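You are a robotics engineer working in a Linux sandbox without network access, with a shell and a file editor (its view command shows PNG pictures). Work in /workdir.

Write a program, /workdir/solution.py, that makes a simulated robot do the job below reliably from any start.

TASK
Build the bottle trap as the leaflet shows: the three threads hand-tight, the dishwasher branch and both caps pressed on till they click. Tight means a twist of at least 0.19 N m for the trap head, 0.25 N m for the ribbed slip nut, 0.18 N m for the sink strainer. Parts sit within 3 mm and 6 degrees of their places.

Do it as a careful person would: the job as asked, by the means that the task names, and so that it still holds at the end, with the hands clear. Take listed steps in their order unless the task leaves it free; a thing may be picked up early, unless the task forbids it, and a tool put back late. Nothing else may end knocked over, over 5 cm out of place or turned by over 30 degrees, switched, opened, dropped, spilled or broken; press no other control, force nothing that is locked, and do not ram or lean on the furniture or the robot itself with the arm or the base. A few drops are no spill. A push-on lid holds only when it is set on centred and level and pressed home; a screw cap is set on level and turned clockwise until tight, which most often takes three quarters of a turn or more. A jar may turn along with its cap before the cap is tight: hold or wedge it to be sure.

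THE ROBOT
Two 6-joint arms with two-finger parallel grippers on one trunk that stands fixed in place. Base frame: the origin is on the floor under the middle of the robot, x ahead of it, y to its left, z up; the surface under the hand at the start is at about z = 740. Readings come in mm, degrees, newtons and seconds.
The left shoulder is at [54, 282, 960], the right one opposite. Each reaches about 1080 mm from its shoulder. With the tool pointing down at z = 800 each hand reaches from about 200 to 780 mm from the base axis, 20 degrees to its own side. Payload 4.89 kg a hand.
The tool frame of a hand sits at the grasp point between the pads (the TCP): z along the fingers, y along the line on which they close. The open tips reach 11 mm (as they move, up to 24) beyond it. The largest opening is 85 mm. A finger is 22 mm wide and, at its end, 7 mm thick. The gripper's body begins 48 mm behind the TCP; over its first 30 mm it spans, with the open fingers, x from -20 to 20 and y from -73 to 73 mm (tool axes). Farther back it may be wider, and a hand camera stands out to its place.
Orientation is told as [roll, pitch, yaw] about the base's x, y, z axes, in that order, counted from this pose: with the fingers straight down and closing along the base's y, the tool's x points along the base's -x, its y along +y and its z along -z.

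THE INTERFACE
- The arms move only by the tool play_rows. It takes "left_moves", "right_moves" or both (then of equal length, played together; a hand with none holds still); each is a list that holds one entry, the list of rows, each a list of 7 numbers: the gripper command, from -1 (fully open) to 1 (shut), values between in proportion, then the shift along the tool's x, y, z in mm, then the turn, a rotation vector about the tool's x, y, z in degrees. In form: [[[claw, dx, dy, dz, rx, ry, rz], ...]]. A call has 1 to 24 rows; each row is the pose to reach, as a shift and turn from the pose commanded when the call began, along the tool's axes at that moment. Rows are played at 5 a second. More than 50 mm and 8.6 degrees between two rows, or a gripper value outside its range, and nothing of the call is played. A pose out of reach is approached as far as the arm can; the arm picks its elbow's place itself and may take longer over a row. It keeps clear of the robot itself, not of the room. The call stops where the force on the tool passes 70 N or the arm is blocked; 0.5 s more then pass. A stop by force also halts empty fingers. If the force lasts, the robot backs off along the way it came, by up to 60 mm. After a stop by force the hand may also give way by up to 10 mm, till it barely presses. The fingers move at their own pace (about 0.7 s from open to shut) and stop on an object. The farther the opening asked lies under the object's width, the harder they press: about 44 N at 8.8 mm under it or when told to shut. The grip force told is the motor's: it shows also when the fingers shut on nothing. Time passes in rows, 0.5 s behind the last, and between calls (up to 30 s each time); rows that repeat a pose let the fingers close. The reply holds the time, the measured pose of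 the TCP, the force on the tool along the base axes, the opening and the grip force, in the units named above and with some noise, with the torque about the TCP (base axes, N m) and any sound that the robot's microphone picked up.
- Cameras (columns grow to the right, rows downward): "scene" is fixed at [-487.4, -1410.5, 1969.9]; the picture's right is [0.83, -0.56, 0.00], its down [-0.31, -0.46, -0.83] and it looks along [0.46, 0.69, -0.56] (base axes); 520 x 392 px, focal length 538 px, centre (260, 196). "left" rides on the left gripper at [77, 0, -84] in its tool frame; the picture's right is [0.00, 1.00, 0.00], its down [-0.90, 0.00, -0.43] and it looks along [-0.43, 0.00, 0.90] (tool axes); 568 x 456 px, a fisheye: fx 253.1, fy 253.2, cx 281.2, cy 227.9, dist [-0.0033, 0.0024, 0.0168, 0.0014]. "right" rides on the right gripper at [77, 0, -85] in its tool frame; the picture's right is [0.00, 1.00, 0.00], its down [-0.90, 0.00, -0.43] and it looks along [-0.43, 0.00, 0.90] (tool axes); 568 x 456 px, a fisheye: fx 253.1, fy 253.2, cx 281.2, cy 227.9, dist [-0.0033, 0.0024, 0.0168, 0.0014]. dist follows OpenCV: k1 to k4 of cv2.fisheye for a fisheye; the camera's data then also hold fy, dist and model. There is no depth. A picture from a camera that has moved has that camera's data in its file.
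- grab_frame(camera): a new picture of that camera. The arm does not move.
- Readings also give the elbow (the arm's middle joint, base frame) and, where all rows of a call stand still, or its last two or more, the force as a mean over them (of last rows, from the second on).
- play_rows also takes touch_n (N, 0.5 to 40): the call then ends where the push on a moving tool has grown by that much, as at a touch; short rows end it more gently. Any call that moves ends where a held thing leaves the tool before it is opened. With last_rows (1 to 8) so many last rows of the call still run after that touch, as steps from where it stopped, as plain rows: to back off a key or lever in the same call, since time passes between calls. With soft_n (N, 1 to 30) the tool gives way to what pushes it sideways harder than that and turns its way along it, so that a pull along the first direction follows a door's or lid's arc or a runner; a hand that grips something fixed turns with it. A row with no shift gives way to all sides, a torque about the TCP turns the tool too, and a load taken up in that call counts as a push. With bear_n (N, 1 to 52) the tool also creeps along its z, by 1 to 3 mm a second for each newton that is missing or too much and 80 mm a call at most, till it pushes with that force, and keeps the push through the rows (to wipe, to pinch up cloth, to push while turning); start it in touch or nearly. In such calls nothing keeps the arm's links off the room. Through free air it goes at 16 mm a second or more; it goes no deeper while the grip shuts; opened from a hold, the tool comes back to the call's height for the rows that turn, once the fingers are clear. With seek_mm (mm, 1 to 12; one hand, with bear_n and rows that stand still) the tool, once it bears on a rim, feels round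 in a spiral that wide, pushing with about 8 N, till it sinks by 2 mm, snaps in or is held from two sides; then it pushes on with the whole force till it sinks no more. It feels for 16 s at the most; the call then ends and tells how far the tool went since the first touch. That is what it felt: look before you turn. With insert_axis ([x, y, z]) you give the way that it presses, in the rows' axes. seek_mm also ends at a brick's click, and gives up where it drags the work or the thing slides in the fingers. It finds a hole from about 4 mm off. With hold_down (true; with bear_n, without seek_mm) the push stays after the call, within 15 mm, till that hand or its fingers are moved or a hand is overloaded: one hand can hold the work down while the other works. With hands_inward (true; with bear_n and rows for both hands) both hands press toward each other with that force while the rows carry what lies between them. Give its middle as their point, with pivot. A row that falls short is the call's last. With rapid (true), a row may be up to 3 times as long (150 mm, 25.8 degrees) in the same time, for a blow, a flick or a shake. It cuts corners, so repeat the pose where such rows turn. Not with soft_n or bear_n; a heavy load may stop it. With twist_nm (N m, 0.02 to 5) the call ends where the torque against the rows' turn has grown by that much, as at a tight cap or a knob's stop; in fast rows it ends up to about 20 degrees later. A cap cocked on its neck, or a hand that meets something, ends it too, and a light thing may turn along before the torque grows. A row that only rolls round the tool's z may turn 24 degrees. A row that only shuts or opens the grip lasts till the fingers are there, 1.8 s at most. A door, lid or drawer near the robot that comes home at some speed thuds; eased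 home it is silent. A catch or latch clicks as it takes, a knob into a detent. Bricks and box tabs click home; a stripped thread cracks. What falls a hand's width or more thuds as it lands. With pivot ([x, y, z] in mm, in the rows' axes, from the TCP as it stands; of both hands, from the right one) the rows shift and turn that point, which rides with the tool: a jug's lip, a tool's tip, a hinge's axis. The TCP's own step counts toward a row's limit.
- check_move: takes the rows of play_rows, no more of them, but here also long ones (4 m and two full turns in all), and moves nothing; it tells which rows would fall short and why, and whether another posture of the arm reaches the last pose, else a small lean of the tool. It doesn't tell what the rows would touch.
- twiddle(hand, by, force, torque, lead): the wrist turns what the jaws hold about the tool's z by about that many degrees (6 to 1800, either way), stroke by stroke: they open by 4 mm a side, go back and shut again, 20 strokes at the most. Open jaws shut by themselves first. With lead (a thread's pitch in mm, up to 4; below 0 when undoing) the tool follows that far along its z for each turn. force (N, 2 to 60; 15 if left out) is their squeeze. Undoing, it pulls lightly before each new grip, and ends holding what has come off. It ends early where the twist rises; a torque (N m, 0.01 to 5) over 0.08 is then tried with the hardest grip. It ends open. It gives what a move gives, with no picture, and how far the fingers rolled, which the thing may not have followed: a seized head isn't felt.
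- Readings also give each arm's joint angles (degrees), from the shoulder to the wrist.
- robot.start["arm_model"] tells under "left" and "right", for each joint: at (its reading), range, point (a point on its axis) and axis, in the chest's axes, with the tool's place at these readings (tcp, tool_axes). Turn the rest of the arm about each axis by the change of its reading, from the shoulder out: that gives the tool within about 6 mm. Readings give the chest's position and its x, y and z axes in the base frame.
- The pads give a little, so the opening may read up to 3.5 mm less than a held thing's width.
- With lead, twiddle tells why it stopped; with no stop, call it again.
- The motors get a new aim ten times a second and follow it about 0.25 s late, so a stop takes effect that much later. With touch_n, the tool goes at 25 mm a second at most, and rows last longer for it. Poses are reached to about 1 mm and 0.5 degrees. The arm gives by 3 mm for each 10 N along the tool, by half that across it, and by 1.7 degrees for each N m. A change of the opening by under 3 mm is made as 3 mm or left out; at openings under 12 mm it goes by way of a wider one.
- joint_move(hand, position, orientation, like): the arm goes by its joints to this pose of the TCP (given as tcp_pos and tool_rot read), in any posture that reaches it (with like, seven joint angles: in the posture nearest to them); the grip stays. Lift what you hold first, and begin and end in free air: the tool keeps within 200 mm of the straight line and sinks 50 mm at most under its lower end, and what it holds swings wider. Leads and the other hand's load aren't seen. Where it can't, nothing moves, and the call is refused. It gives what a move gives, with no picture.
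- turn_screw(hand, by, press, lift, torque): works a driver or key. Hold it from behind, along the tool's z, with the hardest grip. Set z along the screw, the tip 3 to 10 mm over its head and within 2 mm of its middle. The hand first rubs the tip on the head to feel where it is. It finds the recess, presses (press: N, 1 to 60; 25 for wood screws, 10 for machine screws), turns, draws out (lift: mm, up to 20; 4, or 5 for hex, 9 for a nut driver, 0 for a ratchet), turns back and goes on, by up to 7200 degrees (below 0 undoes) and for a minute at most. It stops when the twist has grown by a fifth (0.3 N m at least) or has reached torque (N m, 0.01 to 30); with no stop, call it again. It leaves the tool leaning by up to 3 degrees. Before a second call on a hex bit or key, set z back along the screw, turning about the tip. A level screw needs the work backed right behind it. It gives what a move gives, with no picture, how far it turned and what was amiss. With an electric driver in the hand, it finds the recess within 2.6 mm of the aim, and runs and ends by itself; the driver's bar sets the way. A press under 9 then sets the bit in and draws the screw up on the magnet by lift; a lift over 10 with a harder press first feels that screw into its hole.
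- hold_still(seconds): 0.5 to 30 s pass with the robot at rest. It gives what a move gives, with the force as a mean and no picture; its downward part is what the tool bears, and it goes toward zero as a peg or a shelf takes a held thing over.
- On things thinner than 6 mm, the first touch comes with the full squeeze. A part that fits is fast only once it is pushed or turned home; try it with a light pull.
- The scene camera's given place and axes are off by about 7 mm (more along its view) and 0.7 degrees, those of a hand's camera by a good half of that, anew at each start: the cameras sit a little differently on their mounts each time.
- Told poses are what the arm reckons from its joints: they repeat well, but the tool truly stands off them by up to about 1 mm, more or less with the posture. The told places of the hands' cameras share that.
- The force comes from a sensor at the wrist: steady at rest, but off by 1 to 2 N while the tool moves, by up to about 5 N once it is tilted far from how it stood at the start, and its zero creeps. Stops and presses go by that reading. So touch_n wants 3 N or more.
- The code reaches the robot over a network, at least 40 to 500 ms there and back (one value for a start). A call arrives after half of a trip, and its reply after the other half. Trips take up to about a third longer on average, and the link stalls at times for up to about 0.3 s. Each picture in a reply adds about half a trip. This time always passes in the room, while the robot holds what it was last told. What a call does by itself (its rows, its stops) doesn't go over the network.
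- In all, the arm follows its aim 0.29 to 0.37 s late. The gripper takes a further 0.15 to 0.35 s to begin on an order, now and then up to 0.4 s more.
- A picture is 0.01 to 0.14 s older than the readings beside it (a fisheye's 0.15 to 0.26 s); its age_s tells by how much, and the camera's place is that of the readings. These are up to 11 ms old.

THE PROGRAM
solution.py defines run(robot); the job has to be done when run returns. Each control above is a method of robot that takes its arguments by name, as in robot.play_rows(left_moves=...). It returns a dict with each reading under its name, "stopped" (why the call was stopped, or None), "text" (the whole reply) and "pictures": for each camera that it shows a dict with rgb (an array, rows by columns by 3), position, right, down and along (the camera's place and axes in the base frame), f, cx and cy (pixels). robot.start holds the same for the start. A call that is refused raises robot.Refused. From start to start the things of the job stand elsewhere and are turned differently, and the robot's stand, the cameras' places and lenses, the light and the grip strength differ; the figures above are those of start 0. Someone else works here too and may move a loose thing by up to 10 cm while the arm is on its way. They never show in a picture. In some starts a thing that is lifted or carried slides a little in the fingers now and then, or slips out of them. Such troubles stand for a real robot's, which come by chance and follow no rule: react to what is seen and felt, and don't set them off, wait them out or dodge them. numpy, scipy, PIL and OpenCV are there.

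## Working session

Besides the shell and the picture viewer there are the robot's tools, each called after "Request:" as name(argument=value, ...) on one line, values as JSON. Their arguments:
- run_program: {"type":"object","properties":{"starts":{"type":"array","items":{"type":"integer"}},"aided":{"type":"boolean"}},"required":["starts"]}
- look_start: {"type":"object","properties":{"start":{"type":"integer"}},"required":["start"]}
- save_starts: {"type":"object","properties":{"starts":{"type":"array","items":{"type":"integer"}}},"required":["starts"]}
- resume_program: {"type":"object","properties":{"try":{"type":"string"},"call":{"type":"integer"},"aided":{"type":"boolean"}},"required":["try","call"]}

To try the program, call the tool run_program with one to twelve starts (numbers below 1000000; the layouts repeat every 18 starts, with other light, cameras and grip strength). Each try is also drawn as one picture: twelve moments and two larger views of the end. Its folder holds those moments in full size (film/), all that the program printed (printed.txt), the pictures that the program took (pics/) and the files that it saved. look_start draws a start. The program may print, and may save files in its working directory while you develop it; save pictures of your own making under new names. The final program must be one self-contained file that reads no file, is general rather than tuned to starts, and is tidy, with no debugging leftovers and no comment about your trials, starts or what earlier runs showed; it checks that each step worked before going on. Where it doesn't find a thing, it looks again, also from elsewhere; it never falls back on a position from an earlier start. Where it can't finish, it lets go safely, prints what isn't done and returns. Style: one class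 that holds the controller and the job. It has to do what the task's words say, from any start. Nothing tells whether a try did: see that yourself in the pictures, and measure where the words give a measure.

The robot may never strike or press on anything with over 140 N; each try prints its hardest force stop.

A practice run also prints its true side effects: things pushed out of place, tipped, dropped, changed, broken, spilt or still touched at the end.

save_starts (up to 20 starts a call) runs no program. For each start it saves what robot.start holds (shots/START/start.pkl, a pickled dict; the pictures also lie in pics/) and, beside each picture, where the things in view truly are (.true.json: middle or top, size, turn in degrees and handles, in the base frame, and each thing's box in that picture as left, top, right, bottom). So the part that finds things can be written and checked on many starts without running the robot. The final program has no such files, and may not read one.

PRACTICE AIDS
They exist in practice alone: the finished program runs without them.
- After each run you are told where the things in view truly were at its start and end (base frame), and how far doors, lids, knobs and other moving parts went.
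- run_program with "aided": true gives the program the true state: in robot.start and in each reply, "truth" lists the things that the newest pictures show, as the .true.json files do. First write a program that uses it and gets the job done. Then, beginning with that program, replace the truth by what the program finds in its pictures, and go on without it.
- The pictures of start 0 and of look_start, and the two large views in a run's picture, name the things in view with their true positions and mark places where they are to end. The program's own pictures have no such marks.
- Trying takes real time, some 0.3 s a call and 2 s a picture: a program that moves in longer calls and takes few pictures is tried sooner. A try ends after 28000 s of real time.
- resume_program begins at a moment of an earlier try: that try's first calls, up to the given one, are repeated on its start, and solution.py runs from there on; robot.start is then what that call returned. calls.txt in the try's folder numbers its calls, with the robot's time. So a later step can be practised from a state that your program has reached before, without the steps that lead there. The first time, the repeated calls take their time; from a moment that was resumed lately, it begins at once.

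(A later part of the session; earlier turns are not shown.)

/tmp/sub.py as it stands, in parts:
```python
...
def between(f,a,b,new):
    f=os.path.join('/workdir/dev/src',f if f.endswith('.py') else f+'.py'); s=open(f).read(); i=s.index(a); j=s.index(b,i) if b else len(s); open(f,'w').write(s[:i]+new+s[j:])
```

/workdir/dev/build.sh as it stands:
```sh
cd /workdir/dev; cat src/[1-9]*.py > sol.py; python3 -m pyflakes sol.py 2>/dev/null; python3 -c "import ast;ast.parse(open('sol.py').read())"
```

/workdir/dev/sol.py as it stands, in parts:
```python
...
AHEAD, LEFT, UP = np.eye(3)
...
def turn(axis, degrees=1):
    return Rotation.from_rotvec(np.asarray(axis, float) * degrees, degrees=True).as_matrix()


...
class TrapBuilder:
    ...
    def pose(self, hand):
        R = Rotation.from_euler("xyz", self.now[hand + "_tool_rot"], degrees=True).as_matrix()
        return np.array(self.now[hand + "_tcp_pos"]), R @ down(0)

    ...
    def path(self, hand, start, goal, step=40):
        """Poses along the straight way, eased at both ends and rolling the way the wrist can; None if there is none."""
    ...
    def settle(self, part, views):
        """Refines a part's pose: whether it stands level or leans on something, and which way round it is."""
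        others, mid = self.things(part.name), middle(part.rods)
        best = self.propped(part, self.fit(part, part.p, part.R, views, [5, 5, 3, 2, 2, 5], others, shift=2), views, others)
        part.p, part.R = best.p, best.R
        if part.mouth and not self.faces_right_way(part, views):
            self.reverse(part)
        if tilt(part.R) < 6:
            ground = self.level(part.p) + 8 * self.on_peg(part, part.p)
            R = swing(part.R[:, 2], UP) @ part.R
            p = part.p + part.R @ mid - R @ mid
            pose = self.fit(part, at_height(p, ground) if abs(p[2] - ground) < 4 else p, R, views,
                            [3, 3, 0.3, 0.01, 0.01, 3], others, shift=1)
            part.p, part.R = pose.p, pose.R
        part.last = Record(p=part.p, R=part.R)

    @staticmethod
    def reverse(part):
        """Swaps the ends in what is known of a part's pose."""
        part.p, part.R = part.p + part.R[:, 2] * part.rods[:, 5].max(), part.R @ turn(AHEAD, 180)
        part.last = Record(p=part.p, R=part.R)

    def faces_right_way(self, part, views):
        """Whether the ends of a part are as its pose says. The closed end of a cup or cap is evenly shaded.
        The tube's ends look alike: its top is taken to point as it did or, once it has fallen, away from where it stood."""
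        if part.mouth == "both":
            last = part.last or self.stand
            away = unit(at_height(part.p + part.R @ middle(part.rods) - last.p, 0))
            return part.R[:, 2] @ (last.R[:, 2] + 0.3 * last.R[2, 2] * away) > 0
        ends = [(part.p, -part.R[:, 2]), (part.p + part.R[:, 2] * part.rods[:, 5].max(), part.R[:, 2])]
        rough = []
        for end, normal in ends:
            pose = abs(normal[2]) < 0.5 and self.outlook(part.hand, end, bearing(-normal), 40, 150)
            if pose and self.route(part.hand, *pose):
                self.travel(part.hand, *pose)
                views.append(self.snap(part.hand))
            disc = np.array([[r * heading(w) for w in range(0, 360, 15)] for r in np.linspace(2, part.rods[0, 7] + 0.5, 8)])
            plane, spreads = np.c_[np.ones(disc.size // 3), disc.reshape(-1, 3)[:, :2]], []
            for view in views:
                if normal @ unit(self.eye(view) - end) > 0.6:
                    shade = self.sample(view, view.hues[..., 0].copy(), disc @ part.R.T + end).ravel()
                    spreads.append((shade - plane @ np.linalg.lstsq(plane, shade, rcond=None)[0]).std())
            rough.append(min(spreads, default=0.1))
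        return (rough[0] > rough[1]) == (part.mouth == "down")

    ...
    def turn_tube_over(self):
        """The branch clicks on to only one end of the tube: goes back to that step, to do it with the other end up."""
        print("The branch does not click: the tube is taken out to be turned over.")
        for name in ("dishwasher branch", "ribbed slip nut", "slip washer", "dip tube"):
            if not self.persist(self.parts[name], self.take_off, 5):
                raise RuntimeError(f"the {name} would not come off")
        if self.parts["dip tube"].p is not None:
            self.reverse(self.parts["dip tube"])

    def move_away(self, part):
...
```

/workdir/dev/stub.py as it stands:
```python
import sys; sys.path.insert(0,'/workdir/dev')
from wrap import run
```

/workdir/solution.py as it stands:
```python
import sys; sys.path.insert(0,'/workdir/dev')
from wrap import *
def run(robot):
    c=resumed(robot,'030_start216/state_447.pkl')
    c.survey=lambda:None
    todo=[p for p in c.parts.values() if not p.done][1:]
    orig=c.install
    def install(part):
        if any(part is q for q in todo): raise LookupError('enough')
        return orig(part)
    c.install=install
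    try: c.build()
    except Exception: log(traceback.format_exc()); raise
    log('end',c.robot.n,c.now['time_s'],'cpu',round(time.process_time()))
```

```bash
cd /workdir && grep -v pinch runs/033_start216/log.txt | cut -c1-140 | tail -n +16 | head -90
```

```text
  push False tips=206.0
  push False tips=215.2
  inspect False d=0.5,0.5,0.3 t=1.1 sup=0.76 tint=0.92 err=-0.2,0.1,0.0 t0/1 y91.3/-89.0 [923.0, 979.0]
!! The branch does not click: the tube is taken out to be turned over.
== dishwasher branch call 118 pic 10 t=1211.9
  inspect False d=0.4,0.5,0.5 t=1.1 sup=0.76 tint=0.91 err=-0.4,0.1,0.0 t0/1 y91.1/-89.0 [923.0, 979.0]
  grip room=20 slant=0 w=47.8 g=48.0/31.4 F=0.3,0.5,-0.2
  put down dishwasher branch -150,15,0 lean 0 dz=0.7
== ribbed slip nut call 137 pic 13 t=1310.1
  inspect True d=-0.0,0.4,0.1 t=1.0 sup=0.70 tint=0.84 err=-0.4,-0.6,0.0 t0/0 [885.0, 907.0]
  grip room=11 slant=0 w=48.6 g=48.5/31.7 F=0.4,-1.0,-0.8
  put down ribbed slip nut -15,150,0 lean 0 dz=-0.1
== slip washer call 193 pic 16 t=1447.8
  inspect True d=-0.1,0.2,0.8 t=1.5 sup=0.83 tint=0.47 err=-0.4,-0.2,0.1 t0/0 [894.0, 902.0]
  grip room=7 slant=0 w=40.4 g=40.3/16.9 F=0.1,0.3,-1.0
  put down slip washer -165,-255,0 lean 0 dz=-0.1
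== dip tube call 214 pic 19 t=1495.4
  inspect True d=1.5,-0.6,0.5 t=0.4 sup=0.81 tint=0.58 err=0.4,-0.7,0.5 t0/180 [777.0, 942.0]
  grip room=20 slant=0 w=32.0 g=31.9/34.6 F=0.9,0.3,-0.7
   STOP 231 stopped in row 16 (right hand): the held thing left the tool; the commanded pose is now the measured one
   HEARD 231 : thud
!! The dip tube: it slipped out of the fingers.
== dip tube call 234 pic 22 t=1547.9
  located q=0.64+0.87 err=-0.6,0.1,0.7 t0/180
  grip room=20 slant=0 w=32.0 g=31.7/28.3 F=0.7,-0.3,-1.8
  lineup held d=0.2,0.5,0.0 tilt=0.1 true d=0,1,1 t180 seat d=0.1,0.2 sup=0.88,0.80,0.83,0.84 tint=0.01
  lowered z=25.5 want 25 touch F=0.0,0.4,1.1 
  inspect True d=0.3,1.4,0.4 t=0.3 sup=0.79 tint=0.75 err=-0.3,-0.0,0.5 t0/180 [777.0, 942.0]
== slip washer call 288 pic 34 t=1657.6
  located q=0.79+0.88 err=-0.7,0.2,0.6 t0/0
  grip room=11 slant=0 w=40.4 g=40.3/16.8 F=0.0,0.3,-0.3
  lineup held d=0.7,0.7,0.0 tilt=0.0 true d=1,0,0 t0 seat d=0.4,0.4 sup=0.90,0.75,0.79,0.92 tint=0.50
  lowered z=142.8 want 142 touch F=0.4,0.8,0.2 
  inspect True d=0.4,-0.1,0.6 t=1.6 sup=0.84 tint=0.54 err=0.4,0.1,0.0 t0/0 [894.0, 902.0]
== ribbed slip nut call 321 pic 40 t=1730.8
  located q=0.83+0.67 err=-0.6,-0.2,0.2 t0/0
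  grip room=13 slant=0 w=48.6 g=48.5/32.7 F=0.6,-0.7,-0.2
  lineup held d=-0.3,0.9,0.0 tilt=0.0 true d=1,-0,1 t0 seat d=-1.3,-0.9 sup=0.68,0.56,0.56,0.90 tint=-1.00
  lowered z=139.5 want 139 touch F=0.0,-0.3,-0.2 
  stroke 90 tot 1079 stop Mz=-0.15 z=133.6
  stroke 6 tot 1086 stop Mz=-0.31 z=133.4
  inspect True d=0.7,1.3,-0.4 t=1.4 sup=0.72 tint=0.74 err=-0.3,0.2,0.0 t0/0 [885.0, 907.0]
== dishwasher branch call 390 pic 46 t=1886.0
  located q=0.75+0.76 err=-0.6,0.6,0.4 t0/0 y89.8/-90.0
  grip room=20 slant=0 w=47.8 g=48.0/33.3 F=-0.1,-0.3,0.0
  lineup held d=-0.1,0.9,0.0 tilt=0.0 true d=-1,0,1 t0 seat d=0.5,0.9 sup=0.76,0.71,0.71,0.84 tint=0.27
  lowered z=173.4 want 173.2 touch F=0.6,-0.3,0.1 
  push False tips=208.0
  push False tips=215.5
  inspect False d=0.5,-0.0,1.1 t=3.2 sup=0.57 tint=0.86 err=-0.5,-0.2,1.0 t0/4 y95.1/-85.0 [920.0, 980.0]
!! The dishwasher branch is not home yet.
  grip room=20 slant=0 w=47.8 g=48.0/31.2 F=0.4,-0.5,-0.2
   STOP 455 stopped in row 6 (right hand): the held thing left the tool; the commanded pose is now the measured one
!! The dishwasher branch: it slipped out of the fingers.
  inspect False d=0.4,-0.0,1.4 t=3.2 sup=0.51 tint=0.79 err=0.4,-1.4,1.0 t0/6 y96.1/-86.0 [918.0, 982.0]
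!! The dishwasher branch is not home yet.
  grip room=20 slant=0 w=47.8 g=48.0/30.9 F=-0.3,0.3,0.2
  lineup held d=-0.3,-0.1,-0.0 tilt=0.0 true d=-1,-0,2 t6 seat d=0.2,0.4 sup=0.41,0.37,0.44,0.83 tint=0.51
  lowered z=172.6 want 173.2 touch F=-0.1,-0.4,-0.3 
  push False tips=206.5
   STOP 502 stopped in row 2 (right hand): the held thing left the tool; the commanded pose is now the measured one
!! The dishwasher branch: the arm was stopped: stopped in row 2 (right hand): the held thing left the tool; the commanded pose is now the me
  inspect False d=0.2,-0.4,0.7 t=2.4 sup=0.76 tint=0.92 err=-0.6,0.2,1.0 t0/3 y91.8/-88.0 [921.0, 979.0]
!! The dishwasher branch is not home yet.
  grip room=20 slant=0 w=47.8 g=48.0/31.9 F=0.9,-0.1,-0.3
  lineup held d=1.0,0.6,-0.0 tilt=0.0 true d=1,-1,1 t3 seat d=0.0,-0.5 sup=0.63,0.54,0.71,0.88 tint=0.52
  lowered z=172.6 want 173.2 touch F=-0.1,0.8,0.5 
  push False tips=206.7
  push False tips=215.2
  inspect False d=0.3,0.3,0.7 t=2.8 sup=0.65 tint=0.91 err=-0.6,0.2,1.0 t0/3 y92.0/-88.0 [921.0, 980.0]
!! Not done: dishwasher branch, spigot cap, strainer gasket, sink strainer, strainer insert.
end 563 2312.7 cpu 323
```

```bash
cd /workdir && python - <<'E'
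import sys; sys.path.insert(0,'/tmp'); from sub import *
sub('6_find','''            self.reverse(part)
''','''            part.p, part.R = self.end_over_end(part, part)
''')
between('6_find','    def reverse(part):','    def faces_right_way','''    def end_over_end(part, pose):
        """The pose with the part's ends swapped."""
        return pose.p + pose.R[:, 2] * part.rods[:, 5].max(), pose.R @ turn(AHEAD, 180)

''')
sub('9_job','''        if self.parts["dip tube"].p is not None:
            self.reverse(self.parts["dip tube"])
''','''        tube = self.parts["dip tube"]
        tube.last.p, tube.last.R = self.end_over_end(tube, tube.last)
''')
E
sh dev/build.sh
```

```text
(no output)
```

Request:
resume_program(try="030_start216", call=447, aided=true)

```text
start 216: the program ran to its end; ended at 2083 s after 464 calls; force stops 0; side effects: none; picture: runs/034_start216/film.png
truly, at the start (base frame, mm): catch cup middle [507.0, 309.0, 785.0], turned 24.0 degrees; bowl seal middle [445.0, 400.0, 763.0], turned -90.0 degrees; vent float middle [685.0, 401.0, 764.0], turned 49.0 degrees; dip tube middle [540.0, -320.0, 756.0], turned -180.0 degrees; slip washer middle [435.0, 10.0, 764.0], turned -90.0 degrees; strainer gasket middle [535.0, -150.0, 763.0], turned -90.0 degrees; strainer insert middle [606.0, -58.0, 770.0], turned 10.0 degrees; trap head middle [536.0, 435.0, 775.0], turned 105.0 degrees; vent cap middle [631.0, 344.0, 765.0], turned -127.0 degrees; ribbed slip nut middle [417.0, -65.0, 763.0], turned -35.0 degrees; dishwasher branch middle [531.0, -16.0, 779.0], turned 75.0 degrees; spigot cap middle [429.0, -216.0, 750.0], turned -71.0 degrees; sink strainer middle [635.0, 10.0, 772.0], turned -90.0 degrees;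 yellow dish towel middle [770.0, -341.0, 769.0], its own corners [[883.0, -395.0, 746.0], [785.0, -349.0, 741.0], [691.0, -293.0, 741.0], [800.0, -280.0, 741.0]], 16% lying open; leaflet middle [789.0, 150.0, 885.0], turned -90.0 degrees; trap bowl stand middle [585.0, 150.0, 791.0], turned -90.0 degrees
truly, at the end (base frame, mm): dip tube middle [585.0, 151.0, 859.0], turned -70.0 degrees; strainer gasket middle [535.0, -150.0, 763.0], turned -90.0 degrees; strainer insert middle [606.0, -58.0, 770.0], turned 10.0 degrees; trap head middle [585.0, 119.0, 857.0], turned -90.0 degrees; vent cap middle [585.0, 87.0, 893.0], turned -113.0 degrees; ribbed slip nut middle [585.0, 151.0, 896.0], turned 42.0 degrees; dishwasher branch middle [583.0, 171.0, 951.0], turned -87.0 degrees; spigot cap middle [429.0, -216.0, 750.0], turned -71.0 degrees; sink strainer middle [635.0, 10.0, 772.0], turned -90.0 degrees; trap bowl stand middle [585.0, 151.0, 791.0], turned -90.0 degrees
The dishwasher branch: the arm was stopped: stopped in row 2 (right hand): the held thing left the tool; the commanded pose is now the measured one.
The dishwasher branch is not home yet.
The dishwasher branch is not home yet.
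The branch does not click: the tube is taken out to be turned over.
Stopped: enough.
Not done: spigot cap, strainer gasket, sink strainer, strainer insert.
```

```bash
cd /workdir && grep -v "pinch\|grip room\|lineup" runs/034_start216/log.txt | cut -c1-140 | awk '/^== dip/{p=1} p' | head -60
```

```text
== dip tube call 226 pic 21 t=1551.2
  inspect True d=1.2,1.2,0.6 t=0.4 sup=0.85 tint=0.68 err=0.2,0.4,0.6 t0/180 [777.0, 942.0]
  put down dip tube -165,-255,0 lean 0 dz=0.4
== dip tube call 248 pic 24 t=1605.8
  located q=0.55+0.90 err=-0.3,0.2,0.8 t180/180
  put down dip tube -83,-256,16 lean 90 dz=0.2
  located q=0.67+0.86 err=-0.1,-0.3,0.8 t89/90
  put down dip tube -165,-255,0 lean 0 dz=0.9
  located q=0.45+0.90 err=0.0,-0.0,0.8 t0/0
  lowered z=25.1 want 25 touch F=0.3,0.4,-0.7 
  inspect True d=0.9,1.1,0.4 t=0.4 sup=0.79 tint=0.67 err=-0.6,0.2,0.5 t0/0 [777.0, 942.0]
== slip washer call 325 pic 36 t=1783.3
  located q=0.81+0.82 err=-0.1,-0.8,0.6 t0/0
  lowered z=142.1 want 142 touch F=0.6,-0.5,0.3 
  inspect True d=-0.2,-0.8,0.7 t=1.1 sup=0.84 tint=0.64 err=-0.8,-0.3,0.0 t0/0 [894.0, 902.0]
== ribbed slip nut call 357 pic 42 t=1853.5
  located q=0.81+0.66 err=0.2,-0.1,0.2 t0/0
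  lowered z=139.2 want 139 touch F=2.4,-0.5,0.4 
  stroke 89 tot 1078 stop Mz=-0.14 z=133.1
  stroke 6 tot 1084 stop Mz=-0.19 z=133.1
  inspect True d=1.0,-1.0,-0.8 t=1.2 sup=0.69 tint=0.71 err=-0.1,-0.3,-0.0 t0/0 [885.0, 907.0]
== dishwasher branch call 426 pic 48 t=2007.9
  located q=0.67+0.73 err=-0.3,0.0,0.5 t0/0 y88.9/-91.0
  lowered z=173.8 want 173.2 touch F=0.4,-0.2,0.7 
  push True tips=211.9
  inspect True d=-0.3,-0.7,0.3 t=0.2 sup=0.75 tint=0.89 err=-0.1,0.1,0.1 t0/0 y92.9/-87.0 [924.0, 978.0]
== spigot cap call 462 pic 54 t=2074.9
!! Stopped: enough.
!! Not done: spigot cap, strainer gasket, sink strainer, strainer insert.
end 464 2083.1 cpu 210
```

```bash
cd /workdir && cp dev/stub.py solution.py && cp dev/sol.py dev/sol_v2.py && cat dev/logs.sh
```

```text
for d in /workdir/runs/$1_*; do echo $d; cut -c1-170 $d/log.txt | sed 's/ (left hand)//; s/ (right hand)//; s/stopped in //' | tail -n +${2:-1}; done
```

Request:
run_program(starts=[234,242,243,245,248,249,251,260,261,269], aided=true)

```text
start 234: the program ran to its end; ended at 608 s after 332 calls; force stops 0; side effects: none; picture: runs/035_start234/film.png
truly, at the start (base frame, mm): catch cup middle [507.0, 309.0, 785.0], turned 24.0 degrees; bowl seal middle [445.0, 400.0, 763.0], turned -90.0 degrees; vent float middle [685.0, 401.0, 764.0], turned 49.0 degrees; dip tube middle [540.0, -320.0, 756.0], turned -180.0 degrees; slip washer middle [435.0, 10.0, 764.0], turned -90.0 degrees; strainer gasket middle [535.0, -150.0, 763.0], turned -90.0 degrees; strainer insert middle [606.0, -58.0, 770.0], turned 10.0 degrees; trap head middle [536.0, 435.0, 775.0], turned 105.0 degrees; vent cap middle [631.0, 344.0, 765.0], turned -127.0 degrees; ribbed slip nut middle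 [417.0, -65.0, 763.0], turned -35.0 degrees; dishwasher branch middle [531.0, -16.0, 779.0], turned 75.0 degrees; spigot cap middle [429.0, -216.0, 750.0], turned -71.0 degrees; sink strainer middle [635.0, 10.0, 772.0], turned -90.0 degrees; trap bowl stand middle [585.0, 150.0, 791.0], turned -90.0 degrees; trap parts board middle [640.0, 150.0, 761.0], turned -90.0 degrees; leaflet middle [789.0, 150.0, 885.0], turned -90.0 degrees
truly, at the end (base frame, mm): catch cup middle [585.0, 150.0, 807.0], turned 133.0 degrees; dip tube middle [434.0, 129.0, 834.0], turned -168.0 degrees; slip washer middle [435.0, 10.0, 764.0], turned -90.0 degrees; strainer gasket middle [535.0, -150.0, 763.0], turned -90.0 degrees; strainer insert middle [606.0, -58.0, 770.0], turned 10.0 degrees; trap head middle [588.0, 119.0, 857.0], turned -84.0 degrees; vent cap middle [592.0, 86.0, 893.0], turned -114.0 degrees; ribbed slip nut middle [417.0, -65.0, 763.0], turned -35.0 degrees; dishwasher branch middle [531.0, -16.0, 779.0], turned 75.0 degrees; spigot cap middle [429.0, -216.0, 750.0], turned -71.0 degrees; sink strainer middle [635.0, 10.0, 772.0], turned -90.0 degrees; trap bowl stand middle [585.0, 150.0, 791.0], turned -90.0 degrees; trap parts board middle [640.0, 150.0, 761.0], turned -90.0 degrees; leaflet middle [789.0, 150.0, 885.0], turned -90.0 degrees
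The dip tube: a place is out of reach.
The dip tube: a place is out of reach.
The dip tube: a place is out of reach.
The dip tube: a place is out of reach.
The dip tube: a place is out of reach.
The dip tube: a place is out of reach.
The dip tube: a place is out of reach.
The dip tube: a place is out of reach.
The dip tube: a place is out of reach.
The dip tube: a place is out of reach.
Stopped: a place is out of reach.
The right hand stays where it is: no free way to a place.
Not done: dip tube, slip washer, ribbed slip nut, dishwasher branch, spigot cap, strainer gasket, sink strainer, strainer insert.

start 242: the program ran to its end; ended at 1591 s after 771 calls; force stops 0; side effects: none; picture: runs/035_start242/film.png
truly, at the start (base frame, mm): catch cup middle [448.0, 160.0, 785.0], turned 123.0 degrees; bowl seal middle [495.0, 300.0, 763.0], turned -90.0 degrees; vent float middle [693.0, 243.0, 764.0], turned -6.0 degrees; dip tube middle [488.0, -336.0, 822.0], turned -49.0 degrees; slip washer middle [485.0, -90.0, 764.0], turned -90.0 degrees; strainer gasket middle [585.0, -250.0, 763.0], turned -90.0 degrees; strainer insert middle [685.0, -170.0, 770.0], turned -90.0 degrees; trap head middle [605.0, 248.0, 775.0], turned 138.0 degrees; vent cap middle [513.0, 373.0, 765.0], turned 101.0 degrees; ribbed slip nut middle [460.0, -180.0, 763.0], turned -135.0 degrees; dishwasher branch middle [549.0, -102.0, 779.0], turned -90.0 degrees; spigot cap middle [557.0, -328.0, 752.0], turned -173.0 degrees; sink strainer middle [525.0, 0.0, 772.0], turned 140.0 degrees; leaflet middle [839.0, 50.0, 885.0], turned -90.0 degrees; trap bowl stand middle [635.0, 50.0, 791.0], turned -90.0 degrees; trap parts board middle [690.0, 50.0,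 761.0], turned -90.0 degrees
truly, at the end (base frame, mm): dip tube middle [635.0, 51.0, 859.0], turned 105.0 degrees; slip washer middle [636.0, 51.0, 898.0], turned -175.0 degrees; strainer gasket middle [635.0, 52.0, 972.0], turned 157.0 degrees; strainer insert middle [635.0, 52.0, 996.0], turned 26.0 degrees; trap head middle [635.0, 19.0, 857.0], turned -90.0 degrees; vent cap middle [635.0, -14.0, 893.0], turned -138.0 degrees; ribbed slip nut middle [635.0, 50.0, 896.0], turned -30.0 degrees; dishwasher branch middle [634.0, 71.0, 951.0], turned -85.0 degrees; spigot cap middle [630.0, 107.0, 972.0], turned -16.0 degrees; sink strainer middle [635.0, 51.0, 979.0], turned 3.0 degrees
The strainer gasket: it did not come up with the hand.
The bottle trap is built.

start 243: the program ran to its end; ended at 1396 s after 699 calls; force stops 0; side effects: none; picture: runs/035_start243/film.png
truly, at the start (base frame, mm): catch cup middle [697.0, 123.0, 785.0], turned 176.0 degrees; bowl seal middle [645.0, 250.0, 763.0], turned -90.0 degrees; vent float middle [881.0, 235.0, 764.0], turned -167.0 degrees; dip tube middle [813.0, -454.0, 756.0], turned -179.0 degrees; slip washer middle [635.0, -140.0, 764.0], turned -90.0 degrees; strainer gasket middle [735.0, -300.0, 763.0], turned -90.0 degrees; strainer insert middle [821.0, -212.0, 770.0], turned 47.0 degrees; trap head middle [795.0, 167.0, 775.0], turned -13.0 degrees; vent cap middle [817.0, 328.0, 765.0], turned -85.0 degrees; ribbed slip nut middle [627.0, -244.0, 763.0], turned -112.0 degrees; dishwasher branch middle [735.0, -190.0, 779.0], turned -90.0 degrees; spigot cap middle [656.0, -343.0, 762.0], turned 114.0 degrees; sink strainer middle [835.0, -140.0, 772.0], turned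 -90.0 degrees; trap bowl stand middle [785.0, 0.0, 791.0], turned -90.0 degrees; trap parts board middle [840.0, 0.0, 761.0], turned -90.0 degrees; leaflet middle [989.0, 0.0, 885.0], turned -90.0 degrees
truly, at the end (base frame, mm): dip tube middle [785.0, 0.0, 859.0], turned -142.0 degrees; strainer gasket middle [785.0, 0.0, 972.0], turned 121.0 degrees; strainer insert middle [786.0, 0.0, 996.0], turned -20.0 degrees; trap head middle [785.0, -31.0, 857.0], turned -90.0 degrees; vent cap middle [785.0, -64.0, 893.0], turned -100.0 degrees; ribbed slip nut middle [785.0, 0.0, 896.0], turned -145.0 degrees; dishwasher branch middle [784.0, 21.0, 951.0], turned -88.0 degrees; spigot cap middle [783.0, 56.0, 972.0], turned -143.0 degrees; sink strainer middle [785.0, 0.0, 979.0], turned -141.0 degrees
The bottle trap is built.

start 245: the program ran to its end; ended at 1651 s after 870 calls; force stops 0; side effects: none; picture: runs/035_start245/film.png
truly, at the start (base frame, mm): catch cup middle [512.0, 156.0, 785.0], turned 28.0 degrees; bowl seal middle [545.0, 250.0, 763.0], turned -90.0 degrees; vent float middle [768.0, 189.0, 764.0], turned 172.0 degrees; dip tube middle [601.0, -370.0, 822.0], turned 114.0 degrees; slip washer middle [535.0, -140.0, 764.0], turned -90.0 degrees; strainer gasket middle [635.0, -300.0, 763.0], turned -90.0 degrees; strainer insert middle [735.0, -220.0, 770.0], turned -90.0 degrees; trap head middle [666.0, 176.0, 775.0], turned -65.0 degrees; vent cap middle [652.0, 380.0, 755.0], turned 0.0 degrees; ribbed slip nut middle [544.0, -240.0, 763.0], turned -126.0 degrees; dishwasher branch middle [635.0, -190.0, 779.0], turned -90.0 degrees; spigot cap middle [496.0, -373.0, 750.0], turned -63.0 degrees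; sink strainer middle [735.0, -140.0, 772.0], turned -90.0 degrees; trap bowl stand middle [685.0, 0.0, 791.0], turned -90.0 degrees; trap parts board middle [740.0, 0.0, 761.0], turned -90.0 degrees
truly, at the end (base frame, mm): dip tube middle [685.0, -1.0, 859.0], turned 178.0 degrees; slip washer middle [686.0, -1.0, 898.0], turned -30.0 degrees; strainer gasket middle [686.0, 0.0, 972.0], turned 37.0 degrees; strainer insert middle [685.0, 0.0, 996.0], turned -95.0 degrees; trap head middle [688.0, -32.0, 857.0], turned -85.0 degrees; vent cap middle [691.0, -64.0, 893.0], turned -103.0 degrees; ribbed slip nut middle [685.0, 0.0, 896.0], turned -34.0 degrees; dishwasher branch middle [685.0, 20.0, 951.0], turned -88.0 degrees; spigot cap middle [683.0, 56.0, 972.0], turned 60.0 degrees; sink strainer middle [685.0, 0.0, 979.0], turned 46.0 degrees
The dip tube: it does not go on to its seat.
The dip tube: it slipped out of the fingers.
The dip tube: it slipped out of the fingers.
The ribbed slip nut: it slipped out of the fingers.
The bottle trap is built.

start 248: the program ran to its end; ended at 1323 s after 665 calls; force stops 0; side effects: none; picture: runs/035_start248/film.png
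truly, at the start (base frame, mm): catch cup middle [699.0, 122.0, 785.0], turned 156.0 degrees; bowl seal middle [495.0, 250.0, 763.0], turned -90.0 degrees; vent float middle [552.0, 164.0, 764.0], turned 35.0 degrees; dip tube middle [606.0, -375.0, 822.0], turned 21.0 degrees; slip washer middle [485.0, -140.0, 764.0], turned -90.0 degrees; strainer gasket middle [585.0, -300.0, 763.0], turned -90.0 degrees; strainer insert middle [685.0, -220.0, 770.0], turned -90.0 degrees; trap head middle [595.0, 249.0, 789.0], turned -90.0 degrees; vent cap middle [526.0, 337.0, 765.0], turned -159.0 degrees; ribbed slip nut middle [477.0, -234.0, 763.0], turned 79.0 degrees; dishwasher branch middle [498.0, -49.0, 779.0], turned -63.0 degrees; spigot cap middle [676.0, -377.0, 750.0], turned 52.0 degrees; sink strainer middle [683.0, -121.0, 772.0], turned 95.0 degrees; trap bowl stand middle [635.0, 0.0, 791.0], turned -90.0 degrees; leaflet middle [839.0, 0.0, 885.0], turned -90.0 degrees; trap parts board middle [690.0, 0.0, 761.0], turned -90.0 degrees
truly, at the end (base frame, mm): dip tube middle [635.0, 0.0, 859.0], turned -74.0 degrees; slip washer middle [635.0, 0.0, 898.0], turned -43.0 degrees; strainer gasket middle [636.0, 0.0, 972.0], turned 28.0 degrees; strainer insert middle [634.0, 1.0, 997.0], turned 58.0 degrees; trap head middle [635.0, -31.0, 857.0], turned -90.0 degrees; vent cap middle [635.0, -64.0, 893.0], turned -159.0 degrees; ribbed slip nut middle [635.0, 0.0, 896.0], turned 166.0 degrees; dishwasher branch middle [635.0, 20.0, 951.0], turned -89.0 degrees; spigot cap middle [634.0, 56.0, 972.0], turned 174.0 degrees; sink strainer middle [635.0, 0.0, 979.0], turned -180.0 degrees
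The bottle trap is built.

start 249: the program ran to its end; ended at 1472 s after 687 calls; force stops 0; side effects: none; picture: runs/035_start249/film.png
truly, at the start (base frame, mm): catch cup middle [404.0, 102.0, 785.0], turned -177.0 degrees; bowl seal middle [445.0, 300.0, 763.0], turned -90.0 degrees; vent float middle [534.0, 211.0, 764.0], turned 99.0 degrees; dip tube middle [616.0, -349.0, 822.0], turned 70.0 degrees; slip washer middle [435.0, -90.0, 764.0], turned -90.0 degrees; strainer gasket middle [535.0, -250.0, 763.0], turned -90.0 degrees; strainer insert middle [635.0, -170.0, 770.0], turned -90.0 degrees; trap head middle [475.0, 414.0, 771.0], turned 71.0 degrees; vent cap middle [551.0, 375.0, 765.0], turned 162.0 degrees; ribbed slip nut middle [435.0, -170.0, 763.0], turned -90.0 degrees; dishwasher branch middle [535.0, -140.0, 779.0], turned -90.0 degrees; spigot cap middle [491.0, -332.0, 750.0], turned -150.0 degrees; sink strainer middle [464.0, -4.0, 772.0], turned 147.0 degrees; leaflet middle [789.0, 50.0, 885.0], turned -90.0 degrees; trap bowl stand middle [585.0, 50.0, 791.0], turned -90.0 degrees; trap parts board middle [640.0, 50.0, 761.0], turned -90.0 degrees
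truly, at the end (base frame, mm): dip tube middle [586.0, 50.0, 859.0], turned -24.0 degrees; slip washer middle [586.0, 51.0, 898.0], turned 74.0 degrees; strainer gasket middle [586.0, 50.0, 972.0], turned 24.0 degrees; strainer insert middle [586.0, 50.0, 997.0], turned 33.0 degrees; trap head middle [585.0, 19.0, 857.0], turned -90.0 degrees; vent cap middle [585.0, -13.0, 893.0], turned 42.0 degrees; ribbed slip nut middle [585.0, 51.0, 896.0], turned 131.0 degrees; dishwasher branch middle [585.0, 71.0, 951.0], turned -88.0 degrees; spigot cap middle [584.0, 106.0, 972.0], turned 142.0 degrees; sink strainer middle [586.0, 50.0, 979.0], turned 141.0 degrees
The bottle trap is built.

start 251: the program ran to its end; ended at 1571 s after 841 calls; force stops 0; side effects: none; picture: runs/035_start251/film.png
truly, at the start (base frame, mm): catch cup middle [568.0, 183.0, 785.0], turned 66.0 degrees; bowl seal middle [595.0, 400.0, 763.0], turned -90.0 degrees; vent float middle [823.0, 386.0, 764.0], turned 60.0 degrees; dip tube middle [768.0, -189.0, 834.0], turned 31.0 degrees; slip washer middle [585.0, 10.0, 764.0], turned -90.0 degrees; strainer gasket middle [685.0, -150.0, 763.0], turned -90.0 degrees; strainer insert middle [565.0, 96.0, 770.0], turned -117.0 degrees; trap head middle [759.0, 424.0, 775.0], turned -96.0 degrees; vent cap middle [718.0, 516.0, 758.0], turned -12.0 degrees; ribbed slip nut middle [601.0, -72.0, 763.0], turned 4.0 degrees; dishwasher branch middle [685.0, -40.0, 779.0], turned -90.0 degrees; spigot cap middle [536.0, -183.0, 762.0], turned -155.0 degrees; sink strainer middle [780.0, 25.0, 772.0], turned -116.0 degrees; trap bowl stand middle [735.0, 150.0, 791.0], turned -90.0 degrees; trap parts board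 middle [790.0, 150.0, 761.0], turned -90.0 degrees; leaflet middle [939.0, 150.0, 885.0], turned -90.0 degrees
truly, at the end (base frame, mm): dip tube middle [734.0, 150.0, 859.0], turned -164.0 degrees; strainer gasket middle [735.0, 150.0, 972.0], turned -116.0 degrees; strainer insert middle [735.0, 150.0, 997.0], turned 131.0 degrees; trap head middle [735.0, 119.0, 857.0], turned -90.0 degrees; vent cap middle [735.0, 86.0, 893.0], turned -151.0 degrees; ribbed slip nut middle [735.0, 150.0, 896.0], turned -122.0 degrees; dishwasher branch middle [734.0, 170.0, 951.0], turned -89.0 degrees; spigot cap middle [734.0, 206.0, 972.0], turned -129.0 degrees; sink strainer middle [734.0, 150.0, 979.0], turned -57.0 degrees
The dishwasher branch: it has slid in the fingers.
The strainer insert: it slipped out of the fingers.
The bottle trap is built.

start 260: the program ran to its end; ended at 1669 s after 801 calls; force stops 0; side effects: none; picture: runs/035_start260/film.png
truly, at the start (base frame, mm): catch cup middle [448.0, 160.0, 785.0], turned 123.0 degrees; bowl seal middle [495.0, 300.0, 763.0], turned -90.0 degrees; vent float middle [693.0, 243.0, 764.0], turned -6.0 degrees; dip tube middle [488.0, -336.0, 822.0], turned -49.0 degrees; slip washer middle [485.0, -90.0, 764.0], turned -90.0 degrees; strainer gasket middle [585.0, -250.0, 763.0], turned -90.0 degrees; strainer insert middle [685.0, -170.0, 770.0], turned -90.0 degrees; trap head middle [605.0, 248.0, 775.0], turned 138.0 degrees; vent cap middle [513.0, 373.0, 765.0], turned 101.0 degrees; ribbed slip nut middle [460.0, -180.0, 763.0], turned -135.0 degrees; dishwasher branch middle [549.0, -102.0, 779.0], turned -90.0 degrees; spigot cap middle [557.0, -328.0, 752.0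], turned -173.0 degrees; sink strainer middle [525.0, 0.0, 772.0], turned 140.0 degrees; trap bowl stand middle [635.0, 50.0, 791.0], turned -90.0 degrees; trap parts board middle [690.0, 50.0, 761.0], turned -90.0 degrees; yellow dish towel middle [820.0, -441.0, 769.0], its own corners [[933.0, -494.0, 746.0], [835.0, -449.0, 741.0], [742.0, -393.0, 741.0], [850.0, -379.0, 741.0]], 16% lying open
truly, at the end (base frame, mm): dip tube middle [636.0, 50.0, 859.0], turned -141.0 degrees; slip washer middle [636.0, 51.0, 898.0], turned -74.0 degrees; strainer gasket middle [635.0, 50.0, 972.0], turned 28.0 degrees; strainer insert middle [636.0, 50.0, 997.0], turned -88.0 degrees; trap head middle [636.0, 19.0, 857.0], turned -90.0 degrees; vent cap middle [636.0, -14.0, 893.0], turned 104.0 degrees; ribbed slip nut middle [636.0, 50.0, 896.0], turned -32.0 degrees; dishwasher branch middle [634.0, 70.0, 951.0], turned -85.0 degrees; spigot cap middle [630.0, 106.0, 972.0], turned -13.0 degrees; sink strainer middle [636.0, 50.0, 979.0], turned -5.0 degrees
The vent cap: it does not go on to its seat.
The bottle trap is built.

start 261: the program ran to its end; ended at 1815 s after 851 calls; force stops 0; side effects: none; picture: runs/035_start261/film.png
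truly, at the start (base frame, mm): catch cup middle [697.0, 123.0, 785.0], turned 177.0 degrees; bowl seal middle [645.0, 250.0, 763.0], turned -90.0 degrees; vent float middle [881.0, 235.0, 764.0], turned -167.0 degrees; dip tube middle [813.0, -453.0, 756.0], turned -179.0 degrees; slip washer middle [635.0, -140.0, 764.0], turned -90.0 degrees; strainer gasket middle [735.0, -300.0, 763.0], turned -90.0 degrees; strainer insert middle [821.0, -212.0, 770.0], turned 47.0 degrees; trap head middle [795.0, 167.0, 775.0], turned -13.0 degrees; vent cap middle [817.0, 328.0, 765.0], turned -85.0 degrees; ribbed slip nut middle [627.0, -244.0, 763.0], turned -112.0 degrees; dishwasher branch middle [735.0, -189.0, 779.0], turned -90.0 degrees; spigot cap middle [656.0, -343.0, 762.0], turned 114.0 degrees; sink strainer middle [835.0, -140.0, 772.0], turned -90.0 degrees; trap bowl stand middle [785.0, 0.0, 791.0], turned -90.0 degrees; trap parts board middle [840.0, 0.0, 761.0], turned -90.0 degrees
truly, at the end (base frame, mm): dip tube middle [785.0, 1.0, 859.0], turned -173.0 degrees; strainer gasket middle [786.0, 1.0, 972.0], turned 4.0 degrees; strainer insert middle [786.0, 1.0, 996.0], turned 106.0 degrees; trap head middle [785.0, -31.0, 857.0], turned -90.0 degrees; vent cap middle [785.0, -63.0, 893.0], turned -104.0 degrees; ribbed slip nut middle [785.0, 1.0, 896.0], turned -3.0 degrees; dishwasher branch middle [784.0, 21.0, 951.0], turned -85.0 degrees; spigot cap middle [781.0, 57.0, 972.0], turned -125.0 degrees; sink strainer middle [785.0, 1.0, 979.0], turned -141.0 degrees
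The catch cup: it does not go on to its seat.
The slip washer: it does not show in the hand as it was taken.
The bottle trap is built.

start 269: the program ran to its end; ended at 1770 s after 774 calls; force stops 0; side effects: none; picture: runs/035_start269/film.png
truly, at the start (base frame, mm): catch cup middle [568.0, 183.0, 785.0], turned 66.0 degrees; bowl seal middle [595.0, 400.0, 763.0], turned -90.0 degrees; vent float middle [823.0, 386.0, 764.0], turned 60.0 degrees; dip tube middle [768.0, -189.0, 834.0], turned 31.0 degrees; slip washer middle [585.0, 10.0, 764.0], turned -90.0 degrees; strainer gasket middle [685.0, -150.0, 763.0], turned -90.0 degrees; strainer insert middle [565.0, 96.0, 770.0], turned -117.0 degrees; trap head middle [759.0, 424.0, 775.0], turned -96.0 degrees; vent cap middle [717.0, 517.0, 758.0], turned -12.0 degrees; ribbed slip nut middle [601.0, -72.0, 763.0], turned 4.0 degrees; dishwasher branch middle [685.0, -39.0, 779.0], turned -90.0 degrees; spigot cap middle [536.0, -183.0, 762.0], turned -155.0 degrees; sink strainer middle [780.0, 25.0, 772.0], turned -116.0 degrees; trap bowl stand middle [735.0, 150.0, 791.0], turned -90.0 degrees; trap parts board middle [790.0, 150.0, 761.0], turned -90.0 degrees; leaflet middle [939.0, 150.0, 885.0], turned -90.0 degrees
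truly, at the end (base frame, mm): dip tube middle [735.0, 150.0, 859.0], turned 137.0 degrees; strainer gasket middle [736.0, 150.0, 972.0], turned -114.0 degrees; strainer insert middle [736.0, 150.0, 997.0], turned -7.0 degrees; trap head middle [735.0, 119.0, 857.0], turned -90.0 degrees; vent cap middle [735.0, 86.0, 893.0], turned -155.0 degrees; ribbed slip nut middle [735.0, 150.0, 896.0], turned -127.0 degrees; dishwasher branch middle [735.0, 171.0, 951.0], turned -89.0 degrees; spigot cap middle [734.0, 206.0, 972.0], turned -5.0 degrees; sink strainer middle [735.0, 150.0, 979.0], turned -69.0 degrees
The vent cap: it is no longer where it was.
The vent cap: it is no longer where it was.
The bottle trap is built.
```

```bash
cd /workdir; for d in runs/035_start*; do echo "-- $d"; awk '/^== /{p=($0~/head/)} p' $d/log.txt | grep "stroke\|inspect\|lowered" | cut -c1-130 ; done;  awk '/^== /{p=($0~/tube/)} p' runs/035_start234/log.txt | head -8
```

```text
-- runs/035_start234
  lowered z=74.6 want 74 touch F=0.6,-0.2,-2.1 
  stroke 79 tot 1069 stop Mz=-0.28 z=68.2
  stroke 11 tot 1080 stop Mz=-0.35 z=67.2
  inspect True d=0.4,0.5,0.1 t=0.3 sup=0.77 tint=0.58 err=0.9,-0.5,0.0 t0/0 y-84.3/-84.0 [820.0, 894.0]
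-- runs/035_start242
-- runs/035_start243
  lowered z=74.4 want 74 touch F=2.1,-0.3,0.3 
  stroke 72 tot 1062 stop Mz=-0.03 z=68.0
  stroke 20 tot 1081 stop Mz=-0.02 z=68.2
  inspect True d=0.1,0.5,0.5 t=0.2 sup=0.76 tint=0.54 err=-0.1,-0.5,0.1 t0/0 y-89.8/-90.0 [820.0, 894.0]
-- runs/035_start245
  lowered z=83.3 want 74 touch F=0.0,0.0,-0.5 
  lowered z=83.8 want 74 touch F=0.9,-0.4,-1.2 
  lowered z=74.7 want 74 touch F=2.6,-2.0,-1.5 
  stroke 71 tot 1061 stop Mz=-0.15 z=69.0
  stroke 14 tot 1074 stop Mz=-0.34 z=68.6
  inspect True d=-0.4,-0.4,-0.2 t=0.3 sup=0.72 tint=0.38 err=0.2,-1.4,-0.1 t0/0 y-84.0/-84.0 [820.0, 894.0]
-- runs/035_start248
  lowered z=74.4 want 74 touch F=1.0,-0.4,-0.1 
  stroke 72 tot 1062 stop Mz=-0.17 z=68.0
  stroke 21 tot 1083 stop Mz=-0.28 z=67.5
  inspect True d=-0.1,0.1,-0.2 t=0.4 sup=0.74 tint=0.12 err=-0.9,0.3,-0.0 t0/0 y-90.0/-90.0 [820.0, 894.0]
-- runs/035_start249
  lowered z=74.1 want 74 touch F=0.2,-0.1,0.4 
  stroke 72 tot 1061 stop Mz=0.0 z=67.1
  stroke 33 tot 1094 stop Mz=-0.34 z=67.0
  inspect True d=0.3,-0.1,-0.1 t=0.3 sup=0.73 tint=0.28 err=0.8,-0.8,-0.0 t0/0 y-89.7/-90.0 [820.0, 894.0]
-- runs/035_start251
  lowered z=74.9 want 74 touch F=-2.3,0.6,0.4 
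  stroke 71 tot 1061 stop Mz=-0.17 z=69.3
  stroke 20 tot 1081 stop Mz=-0.35 z=68.1
  inspect True d=-0.4,-0.2,0.4 t=0.4 sup=0.77 tint=0.50 err=-0.1,0.3,0.1 t0/0 y-89.9/-90.0 [820.0, 894.0]
-- runs/035_start260
-- runs/035_start261
  lowered z=83.8 want 74 touch F=0.0,-0.4,-1.3 
  lowered z=74.8 want 74 touch F=-3.6,-1.5,-1.9 
  stroke 71 tot 1061 stop Mz=-0.16 z=68.4
  stroke 19 tot 1080 stop Mz=-0.12 z=68.5
  inspect True d=-0.2,-0.1,0.1 t=0.3 sup=0.70 tint=0.39 err=0.4,-0.3,0.0 t0/0 y-89.8/-90.0 [820.0, 894.0]
-- runs/035_start269
  lowered z=74.9 want 74 touch F=0.3,0.1,-1.8 
  stroke 70 tot 1061 stop Mz=0.02 z=68.7
  stroke 20 tot 1080 stop Mz=-0.29 z=68.0
  inspect True d=-0.1,0.2,0.6 t=0.4 sup=0.77 tint=0.62 err=0.1,0.4,0.1 t0/0 y-86.4/-86.0 [820.0, 894.0]
== dip tube call 289 pic 47 t=528.9
  located q=0.85+0.81 err=0.7,1.0,-0.2 t90/90
  grip room=12 slant=50 w=32.0 g=31.6/38.2 F=-0.4,-0.8,2.0
   HEARD 311 : thud
!! The dip tube: a place is out of reach.
!! The dip tube: a place is out of reach.
!! The dip tube: a place is out of reach.
!! The dip tube: a place is out of reach.
```

```bash
cd /workdir && for d in runs/035_start*; do echo "-- $d"; awk '/^== /{p=($0~/nut|sink/)} p' $d/log.txt | grep "stroke" | sed 's/  stroke//' | tr '\n' ';'; echo; done; for s in 245 260 261; do grep -B9 -A3 "does not go on\|does not show" runs/035_start$s/log.txt | grep -v "pinch" | awk '/lowered/{n++; if(n>3) next} {print}' | cut -c1-150; done
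```

```text
-- runs/035_start234

-- runs/035_start242
 89 tot 1079 stop Mz=-0.15 z=133.5; 6 tot 1085 stop Mz=-0.03 z=133.1; 4 tot 1084 stop Mz=-0.16 z=207.3; 6 tot 1090 stop Mz=-0.09 z=204.5;
-- runs/035_start243
 89 tot 1079 stop Mz=-0.15 z=133.6; 7 tot 1086 stop Mz=-0.3 z=133.4; 4 tot 1084 stop Mz=-0.21 z=207.3; 4 tot 1088 stop Mz=-0.05 z=206.9;
-- runs/035_start245
 89 tot 1078 stop Mz=-0.11 z=133.5; 7 tot 1085 stop Mz=-0.03 z=133.8; 88 tot 1079 stop Mz=-0.09 z=208.0; 5 tot 1084 stop Mz=0.01 z=206.8;
-- runs/035_start248
 89 tot 1079 stop Mz=-0.11 z=133.2; 11 tot 1090 stop Mz=-0.18 z=130.5; 14 tot 1094 stop Mz=-0.16 z=200.9; 5 tot 1099 stop Mz=-0.04 z=197.4;
-- runs/035_start249
 89 tot 1079 stop Mz=-0.09 z=133.2; 15 tot 1094 stop Mz=-0.26 z=130.7; 203 tot 472 stop Mz=0.01 z=211.1; 1 tot 1081 stop Mz=-0.11 z=207.8; 5 tot 1086 stop Mz=0.02 z=206.0;
-- runs/035_start251
 89 tot 1079 stop Mz=-0.17 z=133.4; 6 tot 1085 stop Mz=-0.06 z=133.3; 2 tot 1081 stop Mz=-0.18 z=207.2; 8 tot 1089 stop Mz=-0.09 z=204.8;
-- runs/035_start260
 88 tot 1078 stop Mz=-0.15 z=134.2; 7 tot 1085 stop Mz=-0.04 z=133.2; 7 tot 1087 stop Mz=-0.13 z=205.4; 11 tot 1098 stop Mz=0.03 z=202.1;
-- runs/035_start261
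 11 tot 1091 stop Mz=-0.09 z=133.1; 8 tot 1100 stop Mz=-0.18 z=133.3; 21 tot 21 stop Mz=-0.03 z=213.1; 41 tot 306 stop Mz=-0.04 z=211.4; 48 tot 354 stop Mz=-0.03 z=211.0; 89 tot 1079 stop Mz=-0.15 z=207.2; 6 tot 1086 stop Mz=0.03 z=207.4;
-- runs/035_start269
 89 tot 1078 stop Mz=-0.13 z=133.4; 29 tot 1107 stop Mz=-0.09 z=124.1; 3 tot 1083 stop Mz=0.0 z=203.5; 12 tot 1095 stop Mz=-0.02 z=198.8;
  lowered z=145.6 want 25 touch F=-0.4,0.1,0.8 
  lowered z=145.4 want 25 touch F=0.3,-0.7,1.1 
  lowered z=145.5 want 25 touch F=0.0,0.4,1.5 
!! The dip tube: it does not go on to its seat.
   STOP 413 stopped in row 12 (right hand): the held thing left the tool; the commanded pose is now the measured one
   HEARD 413 : thud
!! The dip tube: it slipped out of the fingers.
  lowered z=137.5 want 129.7 touch F=0.6,0.8,-0.7 
  lowered z=138.3 want 129.7 touch F=-0.4,0.2,0.7 
  lowered z=138.3 want 129.7 touch F=-0.2,0.2,-0.5 
!! The vent cap: it does not go on to its seat.
  put down vent cap -46,315,-0 lean 0 dz=0.3
  located q=0.66+0.73 err=0.5,0.4,0.9 t0/0
  grip room=20 slant=0 w=30.8 g=30.8/27.8 F=-0.3,0.4,-0.1
  lowered z=43.0 want 22 touch F=0.7,0.4,-0.9 
  lowered z=80.7 want 22 touch F=0.4,-0.5,0.0 
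  lowered z=81.5 want 22 touch F=-0.5,0.2,0.3 
!! The catch cup: it does not go on to its seat.
  put down catch cup -135,105,0 lean 0 dz=4.5
  located q=0.77+0.63 err=0.7,0.1,-0.0 t0/0
  grip room=20 slant=0 w=41.6 g=41.6/20.4 F=-0.2,-0.5,0.5
--
  located q=0.77+0.93 err=0.9,0.2,0.8 t0/0
  grip room=20 slant=0 w=32.0 g=31.5/32.4 F=-0.4,0.1,0.6
  lineup held d=0.3,0.6,0.0 tilt=0.2 true d=0,0,0 t0 seat d=0.2,0.0 sup=0.92,0.81,0.82,0.86 tint=0.03
  inspect True d=0.5,-0.3,0.5 t=0.1 sup=0.87 tint=0.47 err=0.2,-0.3,0.5 t0/0 [777.0, 942.0]
== slip washer call 407 pic 60 t=875.6
  located q=0.80+0.84 err=0.9,0.1,0.4 t0/0
  grip room=10 slant=0 w=40.4 g=40.3/20.0 F=-0.2,-1.0,0.6
  lineup held d=0.0,0.0,0.0 tilt=0.0 true d=1,0,1 t1 seat d=0.0,0.0 sup=0.83,0.82,0.64,0.74 tint=-0.04
!! The slip washer: it does not show in the hand as it was taken.
  put down slip washer -165,-30,-0 lean 0 dz=1.2
  located q=0.75+0.86 err=0.6,-0.1,0.7 t0/0
  grip room=11 slant=0 w=40.4 g=40.3/20.3 F=-0.5,-0.4,0.3
```

```bash
cd /workdir && grep -rl "crack" runs/*/printed.txt runs/*/log.txt 2>/dev/null; grep -l "Mz\|moment" runs/0[01]*/printed.txt | head; ls dev; grep "^==" runs/035_start245/log.txt | head -5;  grep "^==" runs/035_start234/log.txt | head -5; grep -h "grip room" runs/035_start{234,245,269,243}/log.txt | grep "w=40.8" | grep "slant=0"
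```

```text
runs/002_start0/printed.txt
runs/006_start14/printed.txt
__pycache__
base.py
build.sh
core.py
ctl.py
data.py
exp.py
eye.py
logs.sh
measure.py
models.py
off.py
res.py
res.sh
seq.py
show.py
sides.py
sol.py
sol_v1.py
sol_v2.py
src
stub.py
viz.py
wrap.py
== catch cup call 52 pic 14 t=73.7
== bowl seal call 82 pic 20 t=154.2
== trap head call 151 pic 26 t=251.3
== vent float call 248 pic 35 t=453.1
== vent cap call 277 pic 41 t=504.8
== catch cup call 52 pic 14 t=74.4
== bowl seal call 82 pic 20 t=153.8
== trap head call 134 pic 26 t=227.7
== vent float call 225 pic 35 t=421.0
== vent cap call 256 pic 41 t=475.0
  grip room=20 slant=0 w=40.8 g=40.8/36.1 F=-0.4,-0.5,0.0
  grip room=20 slant=0 w=40.8 g=40.6/34.0 F=-0.6,-0.1,2.1
  grip room=20 slant=0 w=40.8 g=40.7/30.8 F=0.4,0.8,-0.5
  grip room=20 slant=0 w=40.8 g=40.7/35.7 F=0.4,0.9,0.7
```

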